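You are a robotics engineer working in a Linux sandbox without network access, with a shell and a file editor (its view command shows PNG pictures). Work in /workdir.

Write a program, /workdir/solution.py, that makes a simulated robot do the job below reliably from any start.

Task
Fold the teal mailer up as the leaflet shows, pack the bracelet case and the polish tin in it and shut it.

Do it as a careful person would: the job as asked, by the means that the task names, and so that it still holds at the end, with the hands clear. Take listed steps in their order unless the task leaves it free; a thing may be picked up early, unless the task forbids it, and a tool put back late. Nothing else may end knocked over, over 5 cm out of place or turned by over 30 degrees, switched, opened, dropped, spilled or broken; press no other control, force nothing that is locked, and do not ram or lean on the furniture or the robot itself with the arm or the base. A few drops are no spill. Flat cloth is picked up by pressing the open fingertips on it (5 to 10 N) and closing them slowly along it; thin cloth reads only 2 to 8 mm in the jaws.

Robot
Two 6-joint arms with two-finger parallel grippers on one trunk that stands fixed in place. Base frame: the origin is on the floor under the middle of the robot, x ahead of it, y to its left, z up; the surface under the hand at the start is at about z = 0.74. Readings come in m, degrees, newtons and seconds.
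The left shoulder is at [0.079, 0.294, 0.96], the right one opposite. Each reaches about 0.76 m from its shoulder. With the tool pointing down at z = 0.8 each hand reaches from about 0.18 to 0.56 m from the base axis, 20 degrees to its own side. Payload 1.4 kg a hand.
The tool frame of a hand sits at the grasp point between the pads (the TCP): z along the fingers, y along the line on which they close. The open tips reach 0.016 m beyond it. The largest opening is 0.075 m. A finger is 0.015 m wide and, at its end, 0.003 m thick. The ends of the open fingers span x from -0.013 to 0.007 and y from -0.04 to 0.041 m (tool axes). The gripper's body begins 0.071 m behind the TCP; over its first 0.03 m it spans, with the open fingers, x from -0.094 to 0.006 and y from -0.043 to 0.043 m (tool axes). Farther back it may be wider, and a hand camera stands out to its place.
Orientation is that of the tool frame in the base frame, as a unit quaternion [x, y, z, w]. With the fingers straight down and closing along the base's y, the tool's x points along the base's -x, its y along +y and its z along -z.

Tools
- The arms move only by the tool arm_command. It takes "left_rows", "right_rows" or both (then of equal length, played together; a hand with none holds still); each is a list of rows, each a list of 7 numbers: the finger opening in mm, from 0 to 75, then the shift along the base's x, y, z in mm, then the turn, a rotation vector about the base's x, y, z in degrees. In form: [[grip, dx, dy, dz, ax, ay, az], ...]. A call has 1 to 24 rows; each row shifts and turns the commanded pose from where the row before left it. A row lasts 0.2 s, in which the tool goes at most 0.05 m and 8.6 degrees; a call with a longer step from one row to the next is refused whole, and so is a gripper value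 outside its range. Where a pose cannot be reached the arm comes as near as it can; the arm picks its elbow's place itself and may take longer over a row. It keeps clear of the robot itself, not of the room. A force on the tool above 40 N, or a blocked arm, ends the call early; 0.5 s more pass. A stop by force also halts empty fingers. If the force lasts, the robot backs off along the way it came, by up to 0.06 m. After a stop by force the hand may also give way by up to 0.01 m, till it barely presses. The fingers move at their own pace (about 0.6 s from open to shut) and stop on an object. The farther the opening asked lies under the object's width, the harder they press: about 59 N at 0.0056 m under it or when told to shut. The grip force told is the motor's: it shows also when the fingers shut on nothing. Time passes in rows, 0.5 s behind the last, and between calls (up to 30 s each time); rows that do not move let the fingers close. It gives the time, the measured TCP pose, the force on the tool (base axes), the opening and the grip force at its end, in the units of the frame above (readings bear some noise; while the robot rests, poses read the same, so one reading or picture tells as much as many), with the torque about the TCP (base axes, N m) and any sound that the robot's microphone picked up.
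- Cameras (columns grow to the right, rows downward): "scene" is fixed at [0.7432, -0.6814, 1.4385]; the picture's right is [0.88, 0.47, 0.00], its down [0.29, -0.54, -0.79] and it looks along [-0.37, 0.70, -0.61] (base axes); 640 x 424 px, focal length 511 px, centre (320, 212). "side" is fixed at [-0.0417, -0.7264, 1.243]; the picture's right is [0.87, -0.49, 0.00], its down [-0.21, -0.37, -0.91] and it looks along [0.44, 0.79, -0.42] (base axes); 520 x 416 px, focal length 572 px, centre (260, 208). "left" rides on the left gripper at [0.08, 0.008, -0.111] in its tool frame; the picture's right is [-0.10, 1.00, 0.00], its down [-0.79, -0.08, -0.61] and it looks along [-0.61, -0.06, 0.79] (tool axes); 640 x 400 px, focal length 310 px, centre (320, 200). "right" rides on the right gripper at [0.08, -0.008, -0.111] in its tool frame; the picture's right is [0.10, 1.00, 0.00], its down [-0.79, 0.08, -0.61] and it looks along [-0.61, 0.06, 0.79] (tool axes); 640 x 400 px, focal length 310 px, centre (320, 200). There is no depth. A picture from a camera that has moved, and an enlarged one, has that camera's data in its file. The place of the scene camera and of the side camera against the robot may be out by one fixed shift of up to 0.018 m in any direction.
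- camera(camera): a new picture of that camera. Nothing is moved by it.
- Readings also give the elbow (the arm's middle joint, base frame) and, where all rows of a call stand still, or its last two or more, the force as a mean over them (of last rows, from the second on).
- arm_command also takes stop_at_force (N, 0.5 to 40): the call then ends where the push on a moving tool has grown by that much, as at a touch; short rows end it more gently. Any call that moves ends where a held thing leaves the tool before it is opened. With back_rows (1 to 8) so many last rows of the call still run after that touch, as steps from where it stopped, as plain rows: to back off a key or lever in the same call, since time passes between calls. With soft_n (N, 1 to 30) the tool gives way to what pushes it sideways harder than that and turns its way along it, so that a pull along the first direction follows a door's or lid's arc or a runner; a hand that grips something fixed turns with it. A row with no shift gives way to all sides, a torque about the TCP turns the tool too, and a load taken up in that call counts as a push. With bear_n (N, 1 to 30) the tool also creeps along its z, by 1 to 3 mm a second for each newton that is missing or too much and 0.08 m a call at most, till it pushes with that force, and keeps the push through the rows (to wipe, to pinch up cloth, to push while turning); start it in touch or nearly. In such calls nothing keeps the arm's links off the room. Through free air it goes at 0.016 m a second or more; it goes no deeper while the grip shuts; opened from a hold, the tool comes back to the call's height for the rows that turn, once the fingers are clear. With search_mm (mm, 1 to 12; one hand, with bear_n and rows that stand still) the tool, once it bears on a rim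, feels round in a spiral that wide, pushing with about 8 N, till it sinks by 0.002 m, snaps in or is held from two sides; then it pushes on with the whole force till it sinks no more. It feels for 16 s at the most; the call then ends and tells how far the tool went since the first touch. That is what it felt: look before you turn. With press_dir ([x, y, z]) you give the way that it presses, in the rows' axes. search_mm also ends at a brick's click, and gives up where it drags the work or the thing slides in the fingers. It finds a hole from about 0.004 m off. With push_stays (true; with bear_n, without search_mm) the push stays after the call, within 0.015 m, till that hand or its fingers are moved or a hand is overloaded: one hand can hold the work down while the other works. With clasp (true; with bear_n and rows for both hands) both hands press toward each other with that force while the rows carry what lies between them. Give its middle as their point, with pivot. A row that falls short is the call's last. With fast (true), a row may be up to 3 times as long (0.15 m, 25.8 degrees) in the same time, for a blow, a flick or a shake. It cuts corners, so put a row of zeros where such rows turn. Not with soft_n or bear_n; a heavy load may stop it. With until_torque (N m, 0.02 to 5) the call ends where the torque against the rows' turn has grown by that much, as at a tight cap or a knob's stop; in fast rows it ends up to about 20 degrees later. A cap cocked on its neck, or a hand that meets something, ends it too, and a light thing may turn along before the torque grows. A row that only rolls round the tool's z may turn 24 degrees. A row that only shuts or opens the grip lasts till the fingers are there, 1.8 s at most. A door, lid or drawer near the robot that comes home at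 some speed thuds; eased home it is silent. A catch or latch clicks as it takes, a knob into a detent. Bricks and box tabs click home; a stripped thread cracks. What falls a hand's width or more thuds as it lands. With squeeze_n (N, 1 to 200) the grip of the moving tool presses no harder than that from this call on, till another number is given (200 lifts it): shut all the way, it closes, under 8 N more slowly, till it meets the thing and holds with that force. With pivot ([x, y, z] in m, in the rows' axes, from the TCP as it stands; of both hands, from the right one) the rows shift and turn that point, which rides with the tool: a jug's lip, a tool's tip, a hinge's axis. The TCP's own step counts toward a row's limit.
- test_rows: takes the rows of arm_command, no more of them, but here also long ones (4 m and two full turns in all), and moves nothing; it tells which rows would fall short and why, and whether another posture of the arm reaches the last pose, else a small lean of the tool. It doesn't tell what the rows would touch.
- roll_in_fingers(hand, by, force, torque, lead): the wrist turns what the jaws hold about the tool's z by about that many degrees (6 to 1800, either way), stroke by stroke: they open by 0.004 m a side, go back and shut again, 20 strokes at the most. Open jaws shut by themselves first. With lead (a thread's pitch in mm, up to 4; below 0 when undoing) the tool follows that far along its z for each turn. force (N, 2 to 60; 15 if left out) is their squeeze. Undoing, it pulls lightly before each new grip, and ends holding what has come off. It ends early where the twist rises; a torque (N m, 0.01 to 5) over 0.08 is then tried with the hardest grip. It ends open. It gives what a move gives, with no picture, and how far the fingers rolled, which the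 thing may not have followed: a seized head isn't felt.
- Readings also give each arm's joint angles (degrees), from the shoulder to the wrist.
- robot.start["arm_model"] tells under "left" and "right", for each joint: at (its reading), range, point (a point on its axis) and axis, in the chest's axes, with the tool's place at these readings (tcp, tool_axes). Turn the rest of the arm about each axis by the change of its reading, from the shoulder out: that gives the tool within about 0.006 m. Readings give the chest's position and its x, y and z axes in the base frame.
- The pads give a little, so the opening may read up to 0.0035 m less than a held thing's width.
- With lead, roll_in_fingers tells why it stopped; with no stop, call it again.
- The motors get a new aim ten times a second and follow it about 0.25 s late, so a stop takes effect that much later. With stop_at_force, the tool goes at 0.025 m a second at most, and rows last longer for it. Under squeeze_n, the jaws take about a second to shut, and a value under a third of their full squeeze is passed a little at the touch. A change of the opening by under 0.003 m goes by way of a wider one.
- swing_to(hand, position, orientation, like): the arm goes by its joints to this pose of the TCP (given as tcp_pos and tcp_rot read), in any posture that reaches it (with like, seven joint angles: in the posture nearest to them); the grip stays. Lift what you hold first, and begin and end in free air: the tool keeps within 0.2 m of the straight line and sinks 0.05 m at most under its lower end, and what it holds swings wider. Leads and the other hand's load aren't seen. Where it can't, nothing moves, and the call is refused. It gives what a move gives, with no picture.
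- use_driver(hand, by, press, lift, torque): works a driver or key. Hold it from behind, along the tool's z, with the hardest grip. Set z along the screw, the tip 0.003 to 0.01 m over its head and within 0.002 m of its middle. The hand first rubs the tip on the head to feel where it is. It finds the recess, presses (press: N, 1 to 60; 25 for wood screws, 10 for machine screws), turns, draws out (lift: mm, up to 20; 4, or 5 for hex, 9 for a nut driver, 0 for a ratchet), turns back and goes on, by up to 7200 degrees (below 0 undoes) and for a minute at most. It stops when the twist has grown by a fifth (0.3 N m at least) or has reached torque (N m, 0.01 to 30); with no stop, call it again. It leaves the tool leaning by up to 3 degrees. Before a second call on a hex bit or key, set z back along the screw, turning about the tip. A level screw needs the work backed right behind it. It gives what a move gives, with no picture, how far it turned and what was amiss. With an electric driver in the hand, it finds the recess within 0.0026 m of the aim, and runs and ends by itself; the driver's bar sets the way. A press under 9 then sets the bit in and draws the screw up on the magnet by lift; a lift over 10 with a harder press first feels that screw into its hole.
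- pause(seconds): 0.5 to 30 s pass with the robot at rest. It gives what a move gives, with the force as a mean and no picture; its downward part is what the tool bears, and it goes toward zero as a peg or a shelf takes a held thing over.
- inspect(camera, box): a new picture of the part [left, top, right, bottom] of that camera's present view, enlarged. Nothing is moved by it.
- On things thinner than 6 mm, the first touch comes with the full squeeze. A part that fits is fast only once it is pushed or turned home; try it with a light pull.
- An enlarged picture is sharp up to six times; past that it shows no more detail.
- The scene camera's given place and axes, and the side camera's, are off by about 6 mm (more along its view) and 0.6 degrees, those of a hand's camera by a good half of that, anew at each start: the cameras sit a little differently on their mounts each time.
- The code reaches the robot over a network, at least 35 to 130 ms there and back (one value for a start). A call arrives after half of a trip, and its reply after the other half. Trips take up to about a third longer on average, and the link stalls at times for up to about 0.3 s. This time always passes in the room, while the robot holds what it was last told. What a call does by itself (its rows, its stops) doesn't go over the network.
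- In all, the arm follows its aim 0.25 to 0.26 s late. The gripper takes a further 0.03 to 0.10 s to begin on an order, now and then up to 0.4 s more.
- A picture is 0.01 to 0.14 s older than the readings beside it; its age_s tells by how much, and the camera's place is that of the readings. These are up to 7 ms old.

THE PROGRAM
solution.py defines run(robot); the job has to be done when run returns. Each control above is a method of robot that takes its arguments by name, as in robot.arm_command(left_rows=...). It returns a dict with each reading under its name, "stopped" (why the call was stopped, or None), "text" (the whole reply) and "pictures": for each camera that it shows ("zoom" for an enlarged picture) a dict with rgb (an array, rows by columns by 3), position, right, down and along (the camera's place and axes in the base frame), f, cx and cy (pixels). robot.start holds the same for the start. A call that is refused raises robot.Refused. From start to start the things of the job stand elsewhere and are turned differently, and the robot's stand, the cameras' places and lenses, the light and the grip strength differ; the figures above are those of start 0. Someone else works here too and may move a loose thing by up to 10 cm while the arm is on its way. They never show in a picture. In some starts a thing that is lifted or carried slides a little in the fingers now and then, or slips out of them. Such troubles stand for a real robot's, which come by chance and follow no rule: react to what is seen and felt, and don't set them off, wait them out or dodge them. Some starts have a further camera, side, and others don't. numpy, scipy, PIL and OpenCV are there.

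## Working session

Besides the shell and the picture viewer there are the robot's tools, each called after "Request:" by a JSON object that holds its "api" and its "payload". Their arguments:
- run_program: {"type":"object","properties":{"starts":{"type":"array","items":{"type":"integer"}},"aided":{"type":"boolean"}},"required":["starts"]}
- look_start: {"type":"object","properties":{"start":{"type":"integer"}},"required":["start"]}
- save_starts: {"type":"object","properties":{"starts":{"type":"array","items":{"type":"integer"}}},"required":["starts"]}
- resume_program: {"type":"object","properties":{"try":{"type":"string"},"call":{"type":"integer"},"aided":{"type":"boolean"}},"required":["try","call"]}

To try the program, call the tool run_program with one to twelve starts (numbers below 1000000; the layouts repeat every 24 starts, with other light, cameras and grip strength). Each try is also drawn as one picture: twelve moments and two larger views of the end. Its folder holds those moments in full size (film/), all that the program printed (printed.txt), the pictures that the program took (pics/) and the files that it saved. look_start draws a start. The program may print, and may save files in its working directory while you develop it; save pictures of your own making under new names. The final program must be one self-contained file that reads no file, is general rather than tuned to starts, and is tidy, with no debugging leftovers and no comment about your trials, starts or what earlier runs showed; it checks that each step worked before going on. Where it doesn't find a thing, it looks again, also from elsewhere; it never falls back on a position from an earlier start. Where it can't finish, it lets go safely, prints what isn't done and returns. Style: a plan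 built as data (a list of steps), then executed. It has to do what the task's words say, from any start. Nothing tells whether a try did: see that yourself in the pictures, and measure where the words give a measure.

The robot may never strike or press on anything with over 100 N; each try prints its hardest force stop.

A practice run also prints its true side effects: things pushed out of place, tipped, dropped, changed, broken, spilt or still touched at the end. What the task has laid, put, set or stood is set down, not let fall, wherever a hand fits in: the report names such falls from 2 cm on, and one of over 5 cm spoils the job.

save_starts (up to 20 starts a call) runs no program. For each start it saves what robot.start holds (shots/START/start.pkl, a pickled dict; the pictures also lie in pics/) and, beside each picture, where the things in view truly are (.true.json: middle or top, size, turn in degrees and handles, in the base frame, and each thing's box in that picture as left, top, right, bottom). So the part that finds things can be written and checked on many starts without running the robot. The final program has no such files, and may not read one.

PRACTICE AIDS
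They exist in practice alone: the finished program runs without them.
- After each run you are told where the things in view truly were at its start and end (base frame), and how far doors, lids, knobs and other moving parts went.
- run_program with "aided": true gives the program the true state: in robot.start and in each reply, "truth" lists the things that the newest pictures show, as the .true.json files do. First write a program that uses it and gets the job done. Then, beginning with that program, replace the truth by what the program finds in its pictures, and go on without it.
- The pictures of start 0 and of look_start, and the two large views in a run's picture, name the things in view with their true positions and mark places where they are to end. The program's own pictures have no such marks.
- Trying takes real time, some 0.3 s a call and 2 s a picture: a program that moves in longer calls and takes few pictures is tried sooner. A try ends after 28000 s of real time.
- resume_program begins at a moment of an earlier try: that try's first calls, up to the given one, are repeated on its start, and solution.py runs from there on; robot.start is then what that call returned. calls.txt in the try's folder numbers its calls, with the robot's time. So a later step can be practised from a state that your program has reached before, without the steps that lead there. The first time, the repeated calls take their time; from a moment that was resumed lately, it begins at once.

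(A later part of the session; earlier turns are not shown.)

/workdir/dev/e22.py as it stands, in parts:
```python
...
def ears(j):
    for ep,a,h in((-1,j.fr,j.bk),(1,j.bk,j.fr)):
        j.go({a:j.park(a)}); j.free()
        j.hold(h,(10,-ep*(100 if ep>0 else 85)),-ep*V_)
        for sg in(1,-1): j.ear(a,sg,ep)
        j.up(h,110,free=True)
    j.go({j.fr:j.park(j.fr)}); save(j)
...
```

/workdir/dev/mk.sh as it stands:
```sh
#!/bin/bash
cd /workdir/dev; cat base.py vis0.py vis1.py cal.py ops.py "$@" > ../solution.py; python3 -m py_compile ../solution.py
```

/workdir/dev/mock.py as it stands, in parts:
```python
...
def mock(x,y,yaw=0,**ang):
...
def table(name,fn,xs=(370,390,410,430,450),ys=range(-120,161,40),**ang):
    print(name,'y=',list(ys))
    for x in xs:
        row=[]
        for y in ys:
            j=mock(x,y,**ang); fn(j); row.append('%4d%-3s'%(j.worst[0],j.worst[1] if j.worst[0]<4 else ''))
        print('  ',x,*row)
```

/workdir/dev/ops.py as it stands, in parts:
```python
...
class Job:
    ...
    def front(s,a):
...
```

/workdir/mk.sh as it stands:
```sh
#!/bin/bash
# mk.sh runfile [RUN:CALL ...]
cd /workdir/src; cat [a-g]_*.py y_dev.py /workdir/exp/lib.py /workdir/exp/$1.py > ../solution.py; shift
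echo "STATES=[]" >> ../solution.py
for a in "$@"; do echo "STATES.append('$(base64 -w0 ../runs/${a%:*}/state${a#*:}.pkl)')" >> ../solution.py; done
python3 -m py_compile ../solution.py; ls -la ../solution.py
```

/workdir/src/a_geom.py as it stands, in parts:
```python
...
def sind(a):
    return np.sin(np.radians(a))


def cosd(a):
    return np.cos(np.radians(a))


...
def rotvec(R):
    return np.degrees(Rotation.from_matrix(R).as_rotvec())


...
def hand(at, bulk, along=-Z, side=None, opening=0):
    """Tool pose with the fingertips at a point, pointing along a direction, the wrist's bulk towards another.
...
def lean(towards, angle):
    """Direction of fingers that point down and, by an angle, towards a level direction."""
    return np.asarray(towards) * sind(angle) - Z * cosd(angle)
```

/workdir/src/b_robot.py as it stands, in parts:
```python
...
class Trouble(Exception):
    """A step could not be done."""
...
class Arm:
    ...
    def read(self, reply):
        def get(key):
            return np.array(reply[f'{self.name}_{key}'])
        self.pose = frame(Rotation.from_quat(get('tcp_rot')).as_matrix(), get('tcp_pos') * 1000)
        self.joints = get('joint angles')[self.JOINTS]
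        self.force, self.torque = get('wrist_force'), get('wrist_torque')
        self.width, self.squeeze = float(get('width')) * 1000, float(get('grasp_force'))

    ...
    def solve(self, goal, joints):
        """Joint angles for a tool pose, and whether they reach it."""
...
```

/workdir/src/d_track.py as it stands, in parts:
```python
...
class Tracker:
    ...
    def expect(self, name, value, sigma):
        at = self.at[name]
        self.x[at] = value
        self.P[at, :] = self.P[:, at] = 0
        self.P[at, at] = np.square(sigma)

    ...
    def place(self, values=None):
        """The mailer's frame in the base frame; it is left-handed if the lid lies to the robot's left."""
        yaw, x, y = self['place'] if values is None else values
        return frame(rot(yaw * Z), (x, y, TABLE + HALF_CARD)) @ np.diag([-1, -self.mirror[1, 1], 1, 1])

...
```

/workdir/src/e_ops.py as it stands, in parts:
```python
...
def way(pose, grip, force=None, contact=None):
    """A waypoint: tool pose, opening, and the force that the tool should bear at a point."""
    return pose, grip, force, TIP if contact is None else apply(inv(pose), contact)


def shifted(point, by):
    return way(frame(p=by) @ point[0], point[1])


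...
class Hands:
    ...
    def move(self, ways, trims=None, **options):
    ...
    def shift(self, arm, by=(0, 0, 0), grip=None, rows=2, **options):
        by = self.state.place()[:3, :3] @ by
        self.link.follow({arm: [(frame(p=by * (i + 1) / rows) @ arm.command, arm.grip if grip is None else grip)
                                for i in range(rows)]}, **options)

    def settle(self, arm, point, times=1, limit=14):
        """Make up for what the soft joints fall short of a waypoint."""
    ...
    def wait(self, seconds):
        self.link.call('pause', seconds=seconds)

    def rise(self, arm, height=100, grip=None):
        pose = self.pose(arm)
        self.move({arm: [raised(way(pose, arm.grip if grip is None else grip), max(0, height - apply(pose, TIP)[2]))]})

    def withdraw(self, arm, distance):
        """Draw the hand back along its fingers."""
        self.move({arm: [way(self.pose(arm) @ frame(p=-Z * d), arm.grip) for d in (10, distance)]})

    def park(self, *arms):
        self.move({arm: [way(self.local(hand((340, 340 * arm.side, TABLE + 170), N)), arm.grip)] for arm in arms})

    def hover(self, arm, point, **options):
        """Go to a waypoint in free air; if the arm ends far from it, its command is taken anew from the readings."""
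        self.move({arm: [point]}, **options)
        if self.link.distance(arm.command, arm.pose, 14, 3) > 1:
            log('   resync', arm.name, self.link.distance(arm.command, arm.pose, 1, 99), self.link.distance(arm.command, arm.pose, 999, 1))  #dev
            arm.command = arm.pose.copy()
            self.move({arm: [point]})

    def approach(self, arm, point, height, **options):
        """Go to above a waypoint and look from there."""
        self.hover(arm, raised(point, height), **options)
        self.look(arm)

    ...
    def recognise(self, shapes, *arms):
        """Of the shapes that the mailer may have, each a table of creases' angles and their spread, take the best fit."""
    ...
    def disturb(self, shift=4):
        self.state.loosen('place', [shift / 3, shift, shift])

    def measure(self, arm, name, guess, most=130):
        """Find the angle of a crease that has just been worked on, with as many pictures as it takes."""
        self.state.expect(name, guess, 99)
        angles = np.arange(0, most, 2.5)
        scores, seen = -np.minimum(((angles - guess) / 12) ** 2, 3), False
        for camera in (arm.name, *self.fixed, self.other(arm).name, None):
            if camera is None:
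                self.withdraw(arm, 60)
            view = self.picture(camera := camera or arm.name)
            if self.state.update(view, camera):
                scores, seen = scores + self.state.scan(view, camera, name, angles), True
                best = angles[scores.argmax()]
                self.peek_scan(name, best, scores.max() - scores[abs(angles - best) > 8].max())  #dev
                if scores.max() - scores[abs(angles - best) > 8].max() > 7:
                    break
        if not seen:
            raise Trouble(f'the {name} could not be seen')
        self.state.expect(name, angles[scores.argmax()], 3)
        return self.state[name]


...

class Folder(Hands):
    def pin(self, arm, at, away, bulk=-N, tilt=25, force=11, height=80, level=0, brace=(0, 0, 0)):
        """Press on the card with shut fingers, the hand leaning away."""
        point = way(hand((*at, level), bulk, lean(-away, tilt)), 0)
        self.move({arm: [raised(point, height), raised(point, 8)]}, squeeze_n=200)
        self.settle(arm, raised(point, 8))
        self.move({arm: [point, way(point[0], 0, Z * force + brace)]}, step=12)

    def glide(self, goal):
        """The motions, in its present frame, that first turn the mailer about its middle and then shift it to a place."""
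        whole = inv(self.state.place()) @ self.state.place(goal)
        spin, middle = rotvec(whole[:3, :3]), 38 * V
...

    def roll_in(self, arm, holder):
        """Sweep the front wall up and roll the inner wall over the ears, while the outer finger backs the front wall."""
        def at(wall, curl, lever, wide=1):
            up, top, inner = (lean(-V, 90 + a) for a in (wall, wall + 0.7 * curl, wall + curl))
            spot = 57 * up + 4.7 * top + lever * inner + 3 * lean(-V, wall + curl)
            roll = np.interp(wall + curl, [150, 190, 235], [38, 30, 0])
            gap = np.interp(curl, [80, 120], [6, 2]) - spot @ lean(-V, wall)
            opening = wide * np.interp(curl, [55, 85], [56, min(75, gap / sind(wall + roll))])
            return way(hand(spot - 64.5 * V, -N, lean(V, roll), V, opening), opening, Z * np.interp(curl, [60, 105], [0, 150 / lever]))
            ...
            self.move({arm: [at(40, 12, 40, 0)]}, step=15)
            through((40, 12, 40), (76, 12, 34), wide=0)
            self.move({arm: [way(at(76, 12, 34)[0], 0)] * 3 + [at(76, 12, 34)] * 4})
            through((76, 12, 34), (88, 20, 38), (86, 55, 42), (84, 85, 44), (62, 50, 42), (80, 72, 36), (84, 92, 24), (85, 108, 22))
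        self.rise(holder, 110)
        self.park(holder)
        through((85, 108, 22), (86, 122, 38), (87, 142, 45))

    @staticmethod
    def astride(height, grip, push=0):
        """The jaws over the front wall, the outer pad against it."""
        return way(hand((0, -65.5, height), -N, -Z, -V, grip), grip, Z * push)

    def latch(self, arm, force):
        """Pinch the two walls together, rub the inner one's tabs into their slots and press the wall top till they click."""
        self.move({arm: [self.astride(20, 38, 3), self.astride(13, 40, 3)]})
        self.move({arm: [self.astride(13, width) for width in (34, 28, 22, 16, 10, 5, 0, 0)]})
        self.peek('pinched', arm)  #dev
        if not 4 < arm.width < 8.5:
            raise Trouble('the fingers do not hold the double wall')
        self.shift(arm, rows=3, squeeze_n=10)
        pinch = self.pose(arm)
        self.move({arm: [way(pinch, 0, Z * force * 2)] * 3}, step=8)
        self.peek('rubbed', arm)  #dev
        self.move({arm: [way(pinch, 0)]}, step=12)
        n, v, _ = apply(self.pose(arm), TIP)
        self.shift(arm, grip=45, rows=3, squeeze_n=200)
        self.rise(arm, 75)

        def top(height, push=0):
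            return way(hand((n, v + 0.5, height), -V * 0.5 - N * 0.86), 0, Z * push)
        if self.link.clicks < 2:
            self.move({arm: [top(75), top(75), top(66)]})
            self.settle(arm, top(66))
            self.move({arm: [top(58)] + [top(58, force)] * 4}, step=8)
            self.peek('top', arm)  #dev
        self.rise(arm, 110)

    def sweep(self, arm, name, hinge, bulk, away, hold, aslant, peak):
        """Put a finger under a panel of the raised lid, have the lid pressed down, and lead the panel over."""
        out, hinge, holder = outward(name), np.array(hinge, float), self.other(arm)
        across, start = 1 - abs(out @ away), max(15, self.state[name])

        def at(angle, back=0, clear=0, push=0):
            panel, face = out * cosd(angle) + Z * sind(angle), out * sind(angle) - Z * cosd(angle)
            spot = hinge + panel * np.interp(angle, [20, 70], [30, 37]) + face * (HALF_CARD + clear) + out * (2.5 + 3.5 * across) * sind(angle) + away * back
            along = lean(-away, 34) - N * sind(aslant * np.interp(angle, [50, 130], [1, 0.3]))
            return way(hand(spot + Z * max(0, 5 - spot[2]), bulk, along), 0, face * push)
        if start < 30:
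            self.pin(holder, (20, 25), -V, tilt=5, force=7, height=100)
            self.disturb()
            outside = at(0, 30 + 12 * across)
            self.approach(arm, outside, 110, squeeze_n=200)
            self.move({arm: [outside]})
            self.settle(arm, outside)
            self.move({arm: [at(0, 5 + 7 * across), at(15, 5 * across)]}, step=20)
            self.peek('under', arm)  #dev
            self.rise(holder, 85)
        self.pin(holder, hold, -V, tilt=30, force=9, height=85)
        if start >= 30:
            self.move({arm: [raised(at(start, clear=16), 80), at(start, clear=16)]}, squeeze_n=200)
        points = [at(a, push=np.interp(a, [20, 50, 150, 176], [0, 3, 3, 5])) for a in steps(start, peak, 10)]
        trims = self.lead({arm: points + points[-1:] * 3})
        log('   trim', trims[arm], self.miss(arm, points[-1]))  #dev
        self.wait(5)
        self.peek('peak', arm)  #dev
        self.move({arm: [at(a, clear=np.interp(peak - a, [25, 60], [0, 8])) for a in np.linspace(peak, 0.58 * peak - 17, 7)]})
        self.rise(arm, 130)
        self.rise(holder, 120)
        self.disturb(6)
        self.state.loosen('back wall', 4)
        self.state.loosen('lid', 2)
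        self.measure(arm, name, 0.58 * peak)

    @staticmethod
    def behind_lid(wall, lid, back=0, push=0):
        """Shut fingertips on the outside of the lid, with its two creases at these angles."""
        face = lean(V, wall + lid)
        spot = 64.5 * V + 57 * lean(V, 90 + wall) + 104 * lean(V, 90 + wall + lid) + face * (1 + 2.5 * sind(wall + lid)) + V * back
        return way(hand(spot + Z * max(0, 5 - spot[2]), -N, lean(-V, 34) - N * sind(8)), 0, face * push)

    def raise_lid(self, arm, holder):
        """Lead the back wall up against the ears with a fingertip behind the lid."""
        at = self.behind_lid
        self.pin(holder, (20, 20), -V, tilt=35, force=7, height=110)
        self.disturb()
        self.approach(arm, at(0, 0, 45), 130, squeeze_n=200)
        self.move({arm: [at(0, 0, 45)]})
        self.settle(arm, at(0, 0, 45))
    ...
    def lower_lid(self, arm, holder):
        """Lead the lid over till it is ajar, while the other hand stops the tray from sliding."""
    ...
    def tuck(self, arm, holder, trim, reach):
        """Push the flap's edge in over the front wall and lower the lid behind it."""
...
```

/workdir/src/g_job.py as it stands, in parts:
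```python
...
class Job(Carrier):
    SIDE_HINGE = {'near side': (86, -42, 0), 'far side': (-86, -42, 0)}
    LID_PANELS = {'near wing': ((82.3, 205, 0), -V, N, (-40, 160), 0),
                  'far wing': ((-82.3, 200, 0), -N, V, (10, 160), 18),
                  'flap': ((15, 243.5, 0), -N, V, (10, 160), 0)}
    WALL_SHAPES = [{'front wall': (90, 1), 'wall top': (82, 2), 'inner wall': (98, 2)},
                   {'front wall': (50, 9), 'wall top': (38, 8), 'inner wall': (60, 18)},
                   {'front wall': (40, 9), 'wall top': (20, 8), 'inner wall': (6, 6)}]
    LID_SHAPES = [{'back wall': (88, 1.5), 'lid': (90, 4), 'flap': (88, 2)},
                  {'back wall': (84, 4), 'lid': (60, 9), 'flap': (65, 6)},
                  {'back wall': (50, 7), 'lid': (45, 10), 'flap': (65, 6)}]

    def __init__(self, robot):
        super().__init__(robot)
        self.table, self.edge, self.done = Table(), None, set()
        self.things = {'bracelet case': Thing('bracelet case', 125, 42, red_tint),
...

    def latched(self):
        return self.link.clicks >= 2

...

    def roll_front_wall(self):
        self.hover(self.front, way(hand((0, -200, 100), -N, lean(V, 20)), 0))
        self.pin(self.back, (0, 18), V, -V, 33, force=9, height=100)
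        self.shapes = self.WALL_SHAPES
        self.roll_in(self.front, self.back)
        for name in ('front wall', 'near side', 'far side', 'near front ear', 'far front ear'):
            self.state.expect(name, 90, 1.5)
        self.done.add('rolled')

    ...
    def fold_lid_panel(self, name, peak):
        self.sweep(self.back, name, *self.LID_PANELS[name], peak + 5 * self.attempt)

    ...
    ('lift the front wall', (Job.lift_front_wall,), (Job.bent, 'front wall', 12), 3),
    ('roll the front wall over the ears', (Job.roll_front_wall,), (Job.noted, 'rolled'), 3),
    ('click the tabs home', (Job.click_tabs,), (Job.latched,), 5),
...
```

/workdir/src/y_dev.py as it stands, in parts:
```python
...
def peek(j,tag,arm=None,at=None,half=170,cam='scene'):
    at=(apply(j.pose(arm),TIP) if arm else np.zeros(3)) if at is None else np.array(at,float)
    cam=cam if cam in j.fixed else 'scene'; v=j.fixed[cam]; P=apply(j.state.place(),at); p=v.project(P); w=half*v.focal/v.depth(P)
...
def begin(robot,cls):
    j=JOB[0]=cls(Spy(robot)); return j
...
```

View /workdir/pics/m.png

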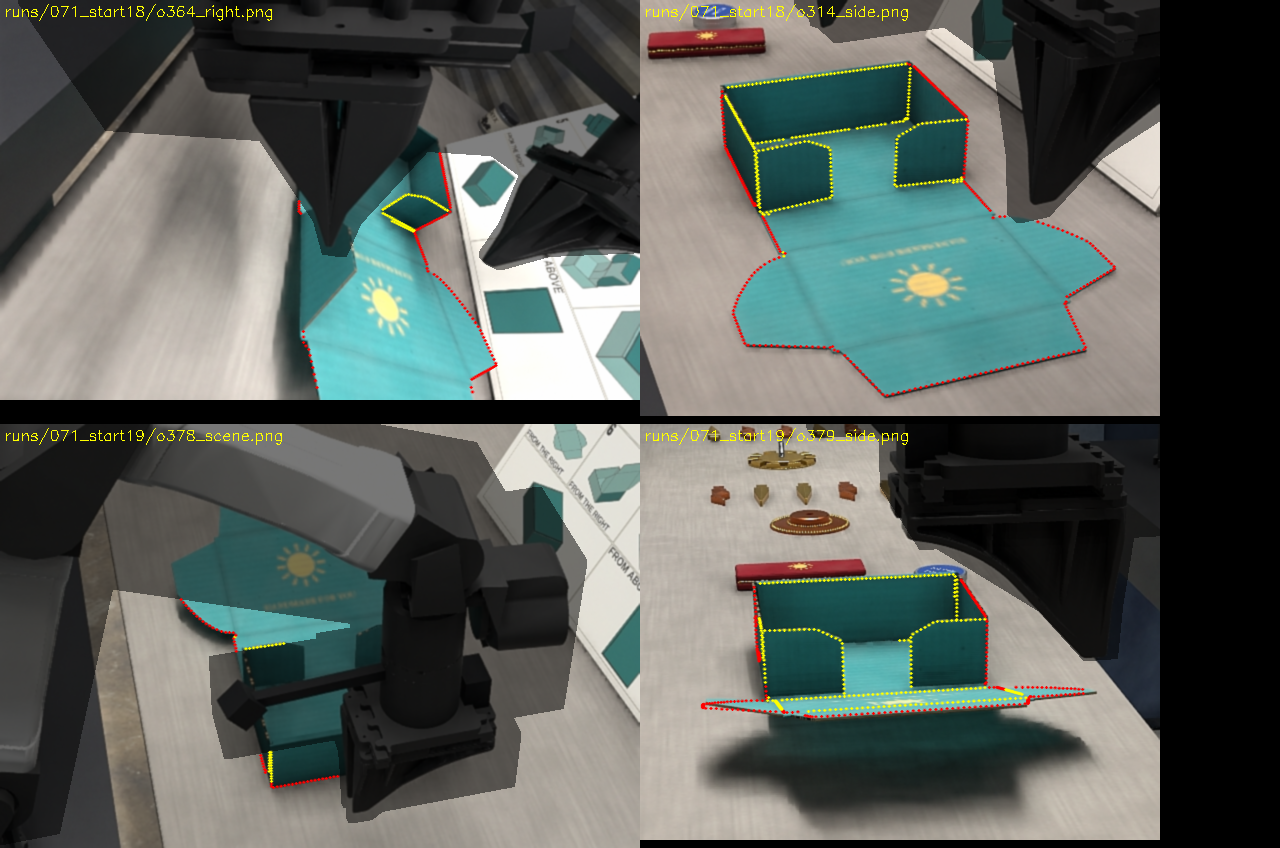

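```bash
cd /workdir; python3 - <<'E'
p='src/e_ops.py'; s=open(p).read()
a=s.index("    def roll_in(self"); b=s.index("    @staticmethod\n    def astride")
s=s[:a]+'''    @staticmethod
    def on_inner_wall(wall, curl, lever):
        """A point of the inner wall, with the front wall at an angle and the two creases above it bent by so much."""
        up, top, inner = (lean(-V, 90 + a) for a in (wall, wall + 0.75 * curl, wall + curl))
        return -64.5 * V + 57 * up + 4.7 * top + lever * inner

    def raise_front(self, arm):
        """Slide a fingertip under the lifted front wall and lead it up against the ears."""
        def at(wall, curl=12):
            return way(hand(self.on_inner_wall(wall, curl, 34) + 3 * lean(-V, wall + curl), -N, lean(V, 38)), 0)

        def under(clear):
            angle = self.state['front wall']
            v = -64.5 - 118 * cosd(angle) + (118 * sind(angle) - 10) * 0.58 - 4 - clear
            return way(hand((0, v, 10), -N, lean(V, 38)), 0)
        self.approach(arm, under(42), 70, squeeze_n=200)
        self.move({arm: [under(42)]})
        self.settle(arm, under(42))
        self.move({arm: [under(0)]}, step=20)
        self.move({arm: [at(wall) for wall in np.linspace(40, 87, 8)]}, step=15)
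        self.settle(arm, at(87))
        self.wait(5)
        self.peek('up', arm)  #dev
        self.move({arm: [at(wall, 4) for wall in (80, 66, 52, 38)] + [shifted(at(38, 0), (0, -35, 15)), shifted(at(38, 0), (0, -35, 70))]})
        self.disturb()
        self.measure(arm, 'front wall', 49, 100)

    def curl(self, arm):
        """Grip the inner wall and roll the hand while bearing down, so that the front wall gives way and the wall top bends."""
        def at(wall, curl, grip=0, lever=28, push=0):
            along = lean(V, min(40, 90 - wall - curl)) - N * np.tan(np.radians(self.ASLANT))
            return way(hand(self.on_inner_wall(wall, curl, lever), -N, along), grip, Z * push)
        self.approach(arm, at(self.state['front wall'], 1, 40, 85), 0, squeeze_n=200)
        start = self.state['front wall'], 1
        self.move({arm: [at(*start, 40, 85), at(*start, 40)]})
        self.settle(arm, at(*start, 40))
        self.shift(arm, grip=0, rows=1, squeeze_n=40)
        self.shift(arm, rows=2)
        if not 0.2 < arm.width < 4:
            raise Trouble('the fingers did not take the inner wall')
        path = [(*start, 0), (72, 14, 3), (80, 28, 8), (76, 44, 8), (60, 68, 5), (42, 90, 4)]
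        for first, last in zip(path, path[1:]):
            self.move({arm: [at(wall, curl, push=push) for wall, curl, push in np.linspace(first, last, 5)[1:]]})
            self.peek('g%d_%d_%d' % last, arm)  #dev
        self.wait(5)
        self.move({arm: [at(wall, curl) for wall, curl in np.linspace((42, 90), (48, 48), 7)[1:]]})
        self.shift(arm, grip=50, rows=3, squeeze_n=200)
        self.withdraw(arm, 60)
        self.disturb(10)

    def roll_in(self, arm, holder):
        """Roll the inner wall over the ears with one finger, pressing near its crease, while the other backs the front wall."""
        def at(wall, curl, lever):
            spot = self.on_inner_wall(wall, curl, lever) + 3 * lean(-V, wall + curl)
            roll = np.interp(wall + curl, [150, 190, 235], [38, 30, 0])
            gap = np.interp(curl, [80, 120], [6, 2]) - (spot + 64.5 * V) @ lean(-V, wall)
            opening = np.interp(curl, [55, 85], [56, min(75, gap / sind(wall + roll))])
            return way(hand(spot, -N, lean(V, roll), V, opening), opening, Z * np.interp(curl, [60, 105], [0, 150 / lever]))

        def through(*stages):
            for first, last in zip(stages, stages[1:]):
                self.move({arm: [at(*stage) for stage in np.linspace(first, last, 6)]})
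                self.peek('c%d_%d_%d' % last, arm)  #dev
        start = self.state['front wall'] - 12, min(100, self.state['wall top'] + self.state['inner wall']), 40
        self.approach(arm, at(*start), 70, squeeze_n=200)
        self.move({arm: [at(*start)]})
        self.settle(arm, at(*start))
        through(start, *(stage for stage in ((62, 58, 42), (79, 75, 36), (84, 92, 24), (85, 108, 22)) if stage[1] > start[1] - 12))
        self.rise(holder, 110)
        self.park(holder)
        through((85, 108, 22), (86, 122, 38), (87, 142, 45))

'''+s[b:]
s=s.replace("class Folder(Hands):\n","class Folder(Hands):\n    ASLANT = 15\n\n")
s=s.replace("""        self.state.expect(name, guess, 99)
        angles = np.arange(0, most, 2.5)
        scores, seen = -np.minimum(((angles - guess) / 12) ** 2, 3), False
""","""        angles, seen = np.arange(0, most, 2.5), False
        scores = -np.minimum(((angles - guess) / 12) ** 2, np.minimum(((angles - self.state[name]) / 15) ** 2 + 3, 8))
        self.state.expect(name, guess, 99)
""")
s=s.replace("if scores.max() - scores[abs(angles - best) > 8].max() > 7:","if scores.max() - scores[abs(angles - best) > 8].max() > (7 if abs(best - guess) < 15 else 25):")
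s=s.replace("def sweep(self, arm, name, hinge, bulk, away, hold, aslant, peak):","def sweep(self, arm, name, hinge, bulk, away, hold, tilt, aslant, peak):")
s=s.replace("along = lean(-away, 34) - N * sind(aslant * np.interp(angle, [50, 130], [1, 0.3]))","along = lean(-away, tilt) - (N + V - away) * sind(aslant * np.interp(angle, [50, 130], [1, 0.3]))")
open(p,'w').write(s)
p='src/g_job.py'; s=open(p).read()
s=s.replace("-V, N, (-40, 160), 0)","-V, N, (-40, 160), 29, 18)").replace("(10, 160), 18)","(10, 160), 34, 18)").replace("(10, 160), 0)","(10, 160), 34, 0)")
s=s.replace("""                   {'front wall': (40, 9), 'wall top': (20, 8), 'inner wall': (6, 6)}]""","""                   {'front wall': (47, 7), 'wall top': (38, 9), 'inner wall': (8, 6)},
                   {'front wall': (47, 7), 'wall top': (4, 3), 'inner wall': (2, 2)}]""")
a=s.index("    def roll_front_wall"); b=s.index("        self.roll_in(self.front, self.back)")
s=s[:a]+'''    def hold_floor(self):
        self.hover(self.front, way(hand((0, -200, 130), -N, lean(V, 20)), self.front.grip))
        self.pin(self.back, (0, 18), V, -V, 33, force=9, height=100)

    def fold_front_wall(self):
        self.hold_floor()
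        self.raise_front(self.front)
        self.rise(self.back, 110)

    def crease_wall_top(self):
        self.park(self.back)
        self.shapes = self.WALL_SHAPES[2:]
        self.curl(self.front)
        self.recognise(self.shapes, self.front)

    def roll_front_wall(self):
        if not self.curled():
            self.crease_wall_top()
        self.hold_floor()
        self.shapes = self.WALL_SHAPES
'''+s[b:]
s=s.replace("    def latched(self):","    def curled(self):\n        return self.state['wall top'] + self.state['inner wall'] > 25\n\n    def latched(self):")
s=s.replace("    ('roll the front wall over the ears'","    ('fold the front wall up', (Job.fold_front_wall,), (Job.bent, 'front wall', 38), 3),\n    ('crease the wall top', (Job.crease_wall_top,), (Job.curled,), 3),\n    ('roll the inner wall over the ears'")
open(p,'w').write(s)
E
cat > dev/m5.py <<'E'
exec(open('/workdir/dev/mock.py').read())
for a in (0,15,25):
    Folder.ASLANT=a
    table('curl %d'%a,lambda j:j.curl(j.front),xs=(370,400,430,470),ys=range(-20,101,40),front_wall=49)
table('raise',lambda j:j.raise_front(j.front),xs=(370,400,430,470),ys=range(-20,101,40),front_wall=20)
table('roll',lambda j:j.roll_in(j.front,j.back),xs=(370,400,430,470),ys=range(-20,101,40),front_wall=47,wall_top=40)
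for n in Job.LID_PANELS: table(n,lambda j:j.fold_lid_panel(n,166 if 'wing' in n else 110),xs=(390,410,430,450),ys=range(80,161,40),back_wall=17)
table('close',lambda j:j.tuck(j.front,j.back,j.lower_lid(j.back,j.front),-55),xs=(390,410,430,450),ys=range(80,161,40),back_wall=32,lid=10,flap=63)
E
python3 dev/m5.py
```

```text
curl 0 y= [-20, 20, 60, 100]
   370  -99lX    -9l4     0l4     8   
   400  -99lX   -22l4    -4l4     4   
   430  -99lX   -99lX   -15l4    -1l4 
   470  -99lX   -99lX   -99lX   -99lX 
curl 15 y= [-20, 20, 60, 100]
   370    0l4     8       9      12   
   400   -5l4     7      17      20   
   430  -99lX     3l4    15      24   
   470  -99lX   -99lX     9      20   
curl 25 y= [-20, 20, 60, 100]
   370   -1l3    -2l3    -2l3     0l3 
   400    5       4       5       7   
   430    9      12      12      14   
   470   -6l3    18      23      25   
raise y= [-20, 20, 60, 100]
   370   26      27      26      20   
   400   34      29      23      18   
   430   30      25      20      14   
   470   23      19      13       7   
roll y= [-20, 20, 60, 100]
   370    9       9       9       9   
   400    9       9       9       9   
   430    9       9       9       9   
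   470    4       9       9       9   
near wing y= [80, 120, 160]
   390  -23r3   -14r3    -5r3 
   410  -20r3   -12r3    -3r3 
   430  -18r3   -10r3    -1r3 
   450  -99lX   -10l3     0r3 
far wing y= [80, 120, 160]
   390   26      29      30   
   410   24      26      28   
   430   21      23      25   
   450   16      20      16   
flap y= [80, 120, 160]
   390   26      28      28   
   410   24      26      28   
   430   21      23      25   
   450   16      20      22   
close y= [80, 120, 160]
   390   24      24      25   
   410   30      30      24   
   430   31      27      21   
   450   28      24      18   
```

```bash
cd /workdir; sed -i 's/ASLANT = 15/ASLANT = 20/' src/e_ops.py; cat > exp/t.py <<'E'
def run(robot):
    j=begin(robot,Job); arm=j.back
    for yc in (120,160):
      j.state.expect('place',[0,400,yc],1)
      for tilt,asl in ((34,0),(34,-10),(29,18),(29,8),(27,0),(22,0),(22,15)):
        out=[]
        for n,z in ((142,5),(135,5),(117,8)):
            pose=j.state.place()@hand((n,205,z),-V,lean(-N,tilt)-V*sind(asl))
            d=pose[:3,3]-arm.pose[:3,3]; r=rotvec(pose[:3,:3]@arm.pose[:3,:3].T)
            t=robot.test_rows(right_rows=[[0,*map(float,d+[0,0,60]),*map(float,r)],[0,0,0,-60,0,0,0]])['text']
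            import re
            m=re.findall(r'row 2[^\n]*?short by ([0-9.]+)',t)
            out.append((m[:1],round(arm.solve(pose,arm.easy_joints)[0][2])))
        print(yc,tilt,asl,out)
    print(t)
E
./mk.sh t
```

```text
-rw-r--r-- 1 agent agent 102017 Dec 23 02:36 ../solution.py
```

Request:
{"api": "run_program", "payload": {"starts": [18], "aided": true}}

```text
start 18: the program ran to its end; ended at 3 s after 42 calls; force stops 0; side effects: none; picture: runs/072_start18/film.png
truly, at the start (base frame, m): teal mailer middle [0.34, 0.12, 0.741], turned 167.0 degrees; bracelet case middle [0.352, 0.353, 0.748], turned 166.0 degrees; teal mailer inside top [0.339, 0.119, 0.742], turned 167.0 degrees; polish tin middle [0.365, -0.271, 0.748], turned -178.0 degrees; teal mailer lid middle [0.299, -0.058, 0.741], turned to -0.0 degrees (shut 90.0, open 0.0); teal mailer front wall middle [0.36, 0.211, 0.741], turned to -0.0 degrees (shut 90.0, open 0.0); teal mailer wall top middle [0.367, 0.241, 0.741], turned to -0.0 degrees (shut 90.0, open 0.0); teal mailer right lid wing middle [0.197, -0.038, 0.741], turned to 0.0 degrees (shut 90.0, open 0.0); teal mailer inner wall middle [0.374, 0.271, 0.741], turned to -0.0 degrees (shut 90.0, open 0.0); teal mailer right front ear middle [0.248, 0.235, 0.741], turned to -0.0 degrees (shut 90.0, open 0.0); teal mailer lid flap middle [0.28, -0.141, 0.741], turned to -0.0 degrees (shut 90.0, open 0.0); teal mailer back wall middle [0.319, 0.03, 0.741], turned to -0.0 degrees (shut 90.0, open 0.0); teal mailer right back ear middle [0.208, 0.056, 0.741], turned to 0.0 degrees (shut 90.0, open 0.0); teal mailer right side middle [0.228, 0.146, 0.741], turned to -0.0 degrees (shut 90.0, open 0.0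); teal mailer left lid wing middle [0.4, -0.084, 0.741], turned to 0.0 degrees (shut 90.0, open 0.0); teal mailer left front ear middle [0.471, 0.184, 0.741], turned to -0.0 degrees (shut 90.0, open 0.0)
truly, at the end (base frame, m): teal mailer middle [0.34, 0.12, 0.741], turned 167.0 degrees; bracelet case middle [0.352, 0.353, 0.748], turned 166.0 degrees; teal mailer inside top [0.339, 0.119, 0.742], turned 167.0 degrees; polish tin middle [0.365, -0.271, 0.748], turned -178.0 degrees; teal mailer lid middle [0.299, -0.058, 0.741], turned to -0.0 degrees (shut 90.0, open 0.0); teal mailer front wall middle [0.36, 0.211, 0.741], turned to -0.0 degrees (shut 90.0, open 0.0); teal mailer wall top middle [0.367, 0.241, 0.741], turned to -0.0 degrees (shut 90.0, open 0.0); teal mailer right lid wing middle [0.197, -0.038, 0.741], turned to 0.0 degrees (shut 90.0, open 0.0); teal mailer inner wall middle [0.374, 0.271, 0.741], turned to -0.0 degrees (shut 90.0, open 0.0); teal mailer right front ear middle [0.248, 0.235, 0.741], turned to -0.0 degrees (shut 90.0, open 0.0); teal mailer lid flap middle [0.28, -0.141, 0.741], turned to -0.0 degrees (shut 90.0, open 0.0); teal mailer back wall middle [0.319, 0.03, 0.741], turned to -0.0 degrees (shut 90.0, open 0.0); teal mailer right back ear middle [0.208, 0.056, 0.741], turned to 0.0 degrees (shut 90.0, open 0.0); teal mailer right side middle [0.228, 0.146, 0.741], turned to -0.0 degrees (shut 90.0, open 0.0); teal mailer left lid wing middle [0.4, -0.084, 0.741], turned to 0.0 degrees (shut 90.0, open 0.0); teal mailer left front ear middle [0.471, 0.184, 0.741], turned to -0.0 degrees (shut 90.0, open 0.0)
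truly, parts that move: teal mailer lid turns from 90 (shut) to 0 (open) degrees: -0 at the start, -0 to -0 on the way, -0 at the end; teal mailer front wall turns from 90 (shut) to 0 (open) degrees: -0 at the start, -0 to -0 on the way, -0 at the end; teal mailer wall top turns from 90 (shut) to 0 (open) degrees: -0 at the start, -0 to -0 on the way, -0 at the end; teal mailer right lid wing turns from 90 (shut) to 0 (open) degrees: 0 at the start, 0 to 0 on the way, 0 at the end; teal mailer inner wall turns from 90 (shut) to 0 (open) degrees: -0 at the start, -0 to -0 on the way, -0 at the end; teal mailer right front ear turns from 90 (shut) to 0 (open) degrees: -0 at the start, -0 to -0 on the way, -0 at the end; teal mailer lid flap turns from 90 (shut) to 0 (open) degrees: -0 at the start, -0 to -0 on the way, -0 at the end; teal mailer back wall turns from 90 (shut) to 0 (open) degrees: -0 at the start, -0 to -0 on the way, -0 at the end
120 34 0 [([], 139), (['0.011'], 138), ([], 137)]
120 34 -10 [([], 127), (['0.011'], 126), ([], 125)]
120 29 18 [([], 154), (['0.06'], 154), ([], 152)]
120 29 8 [([], 145), (['0.059'], 145), ([], 143)]
120 27 0 [(['0.054'], 136), ([], 135), ([], 134)]
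120 22 0 [([], 134), ([], 133), ([], 131)]
120 22 15 [(['0.046'], 148), ([], 148), ([], 145)]
160 34 0 [([], 128), (['0.011'], 128), ([], 127)]
160 34 -10 [([], 116), (['0.011'], 115), ([], 114)]
160 29 18 [([], 146), (['0.06'], 145), ([], 143)]
160 29 8 [([], 136), (['0.059'], 135), ([], 134)]
160 27 0 [(['0.053'], 126), ([], 125), ([], 124)]
160 22 0 [([], 124), ([], 123), ([], 121)]
160 22 15 [(['0.046'], 140), ([], 139), ([], 137)]
every row is in reach
```

```bash
cd /workdir; ls; wc -l src/*; cat mk.sh; cat exp/b.py
```

```text
__pycache__
dat.sh
dev
exp
mk.sh
montage.py
pics
r.sh
runs
shots
solution.py
src
src_bak_068
src_old
st.sh
start0
v.sh
    85 src/a_geom.py
   138 src/b_robot.py
   181 src/c_card.py
   331 src/d_track.py
   599 src/e_ops.py
   141 src/f_pack.py
   356 src/g_job.py
   102 src/y_dev.py
  1933 total
#!/bin/bash
# mk.sh runfile [RUN:CALL ...]
cd /workdir/src; cat [a-g]_*.py y_dev.py /workdir/exp/lib.py /workdir/exp/$1.py > ../solution.py; shift
echo "STATES=[]" >> ../solution.py
for a in "$@"; do echo "STATES.append('$(base64 -w0 ../runs/${a%:*}/state${a#*:}.pkl)')" >> ../solution.py; done
python3 -m py_compile ../solution.py; ls -la ../solution.py
def run(robot):
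    if robot.start['time']<1:
        j=begin(robot,Job); steps_run(j,0,99); return
    j=restore(robot); n=getattr(j,'next_step',20 if robot.start['time']>700 else 11)
    steps_run(j,n,{}.get(n,99))
```

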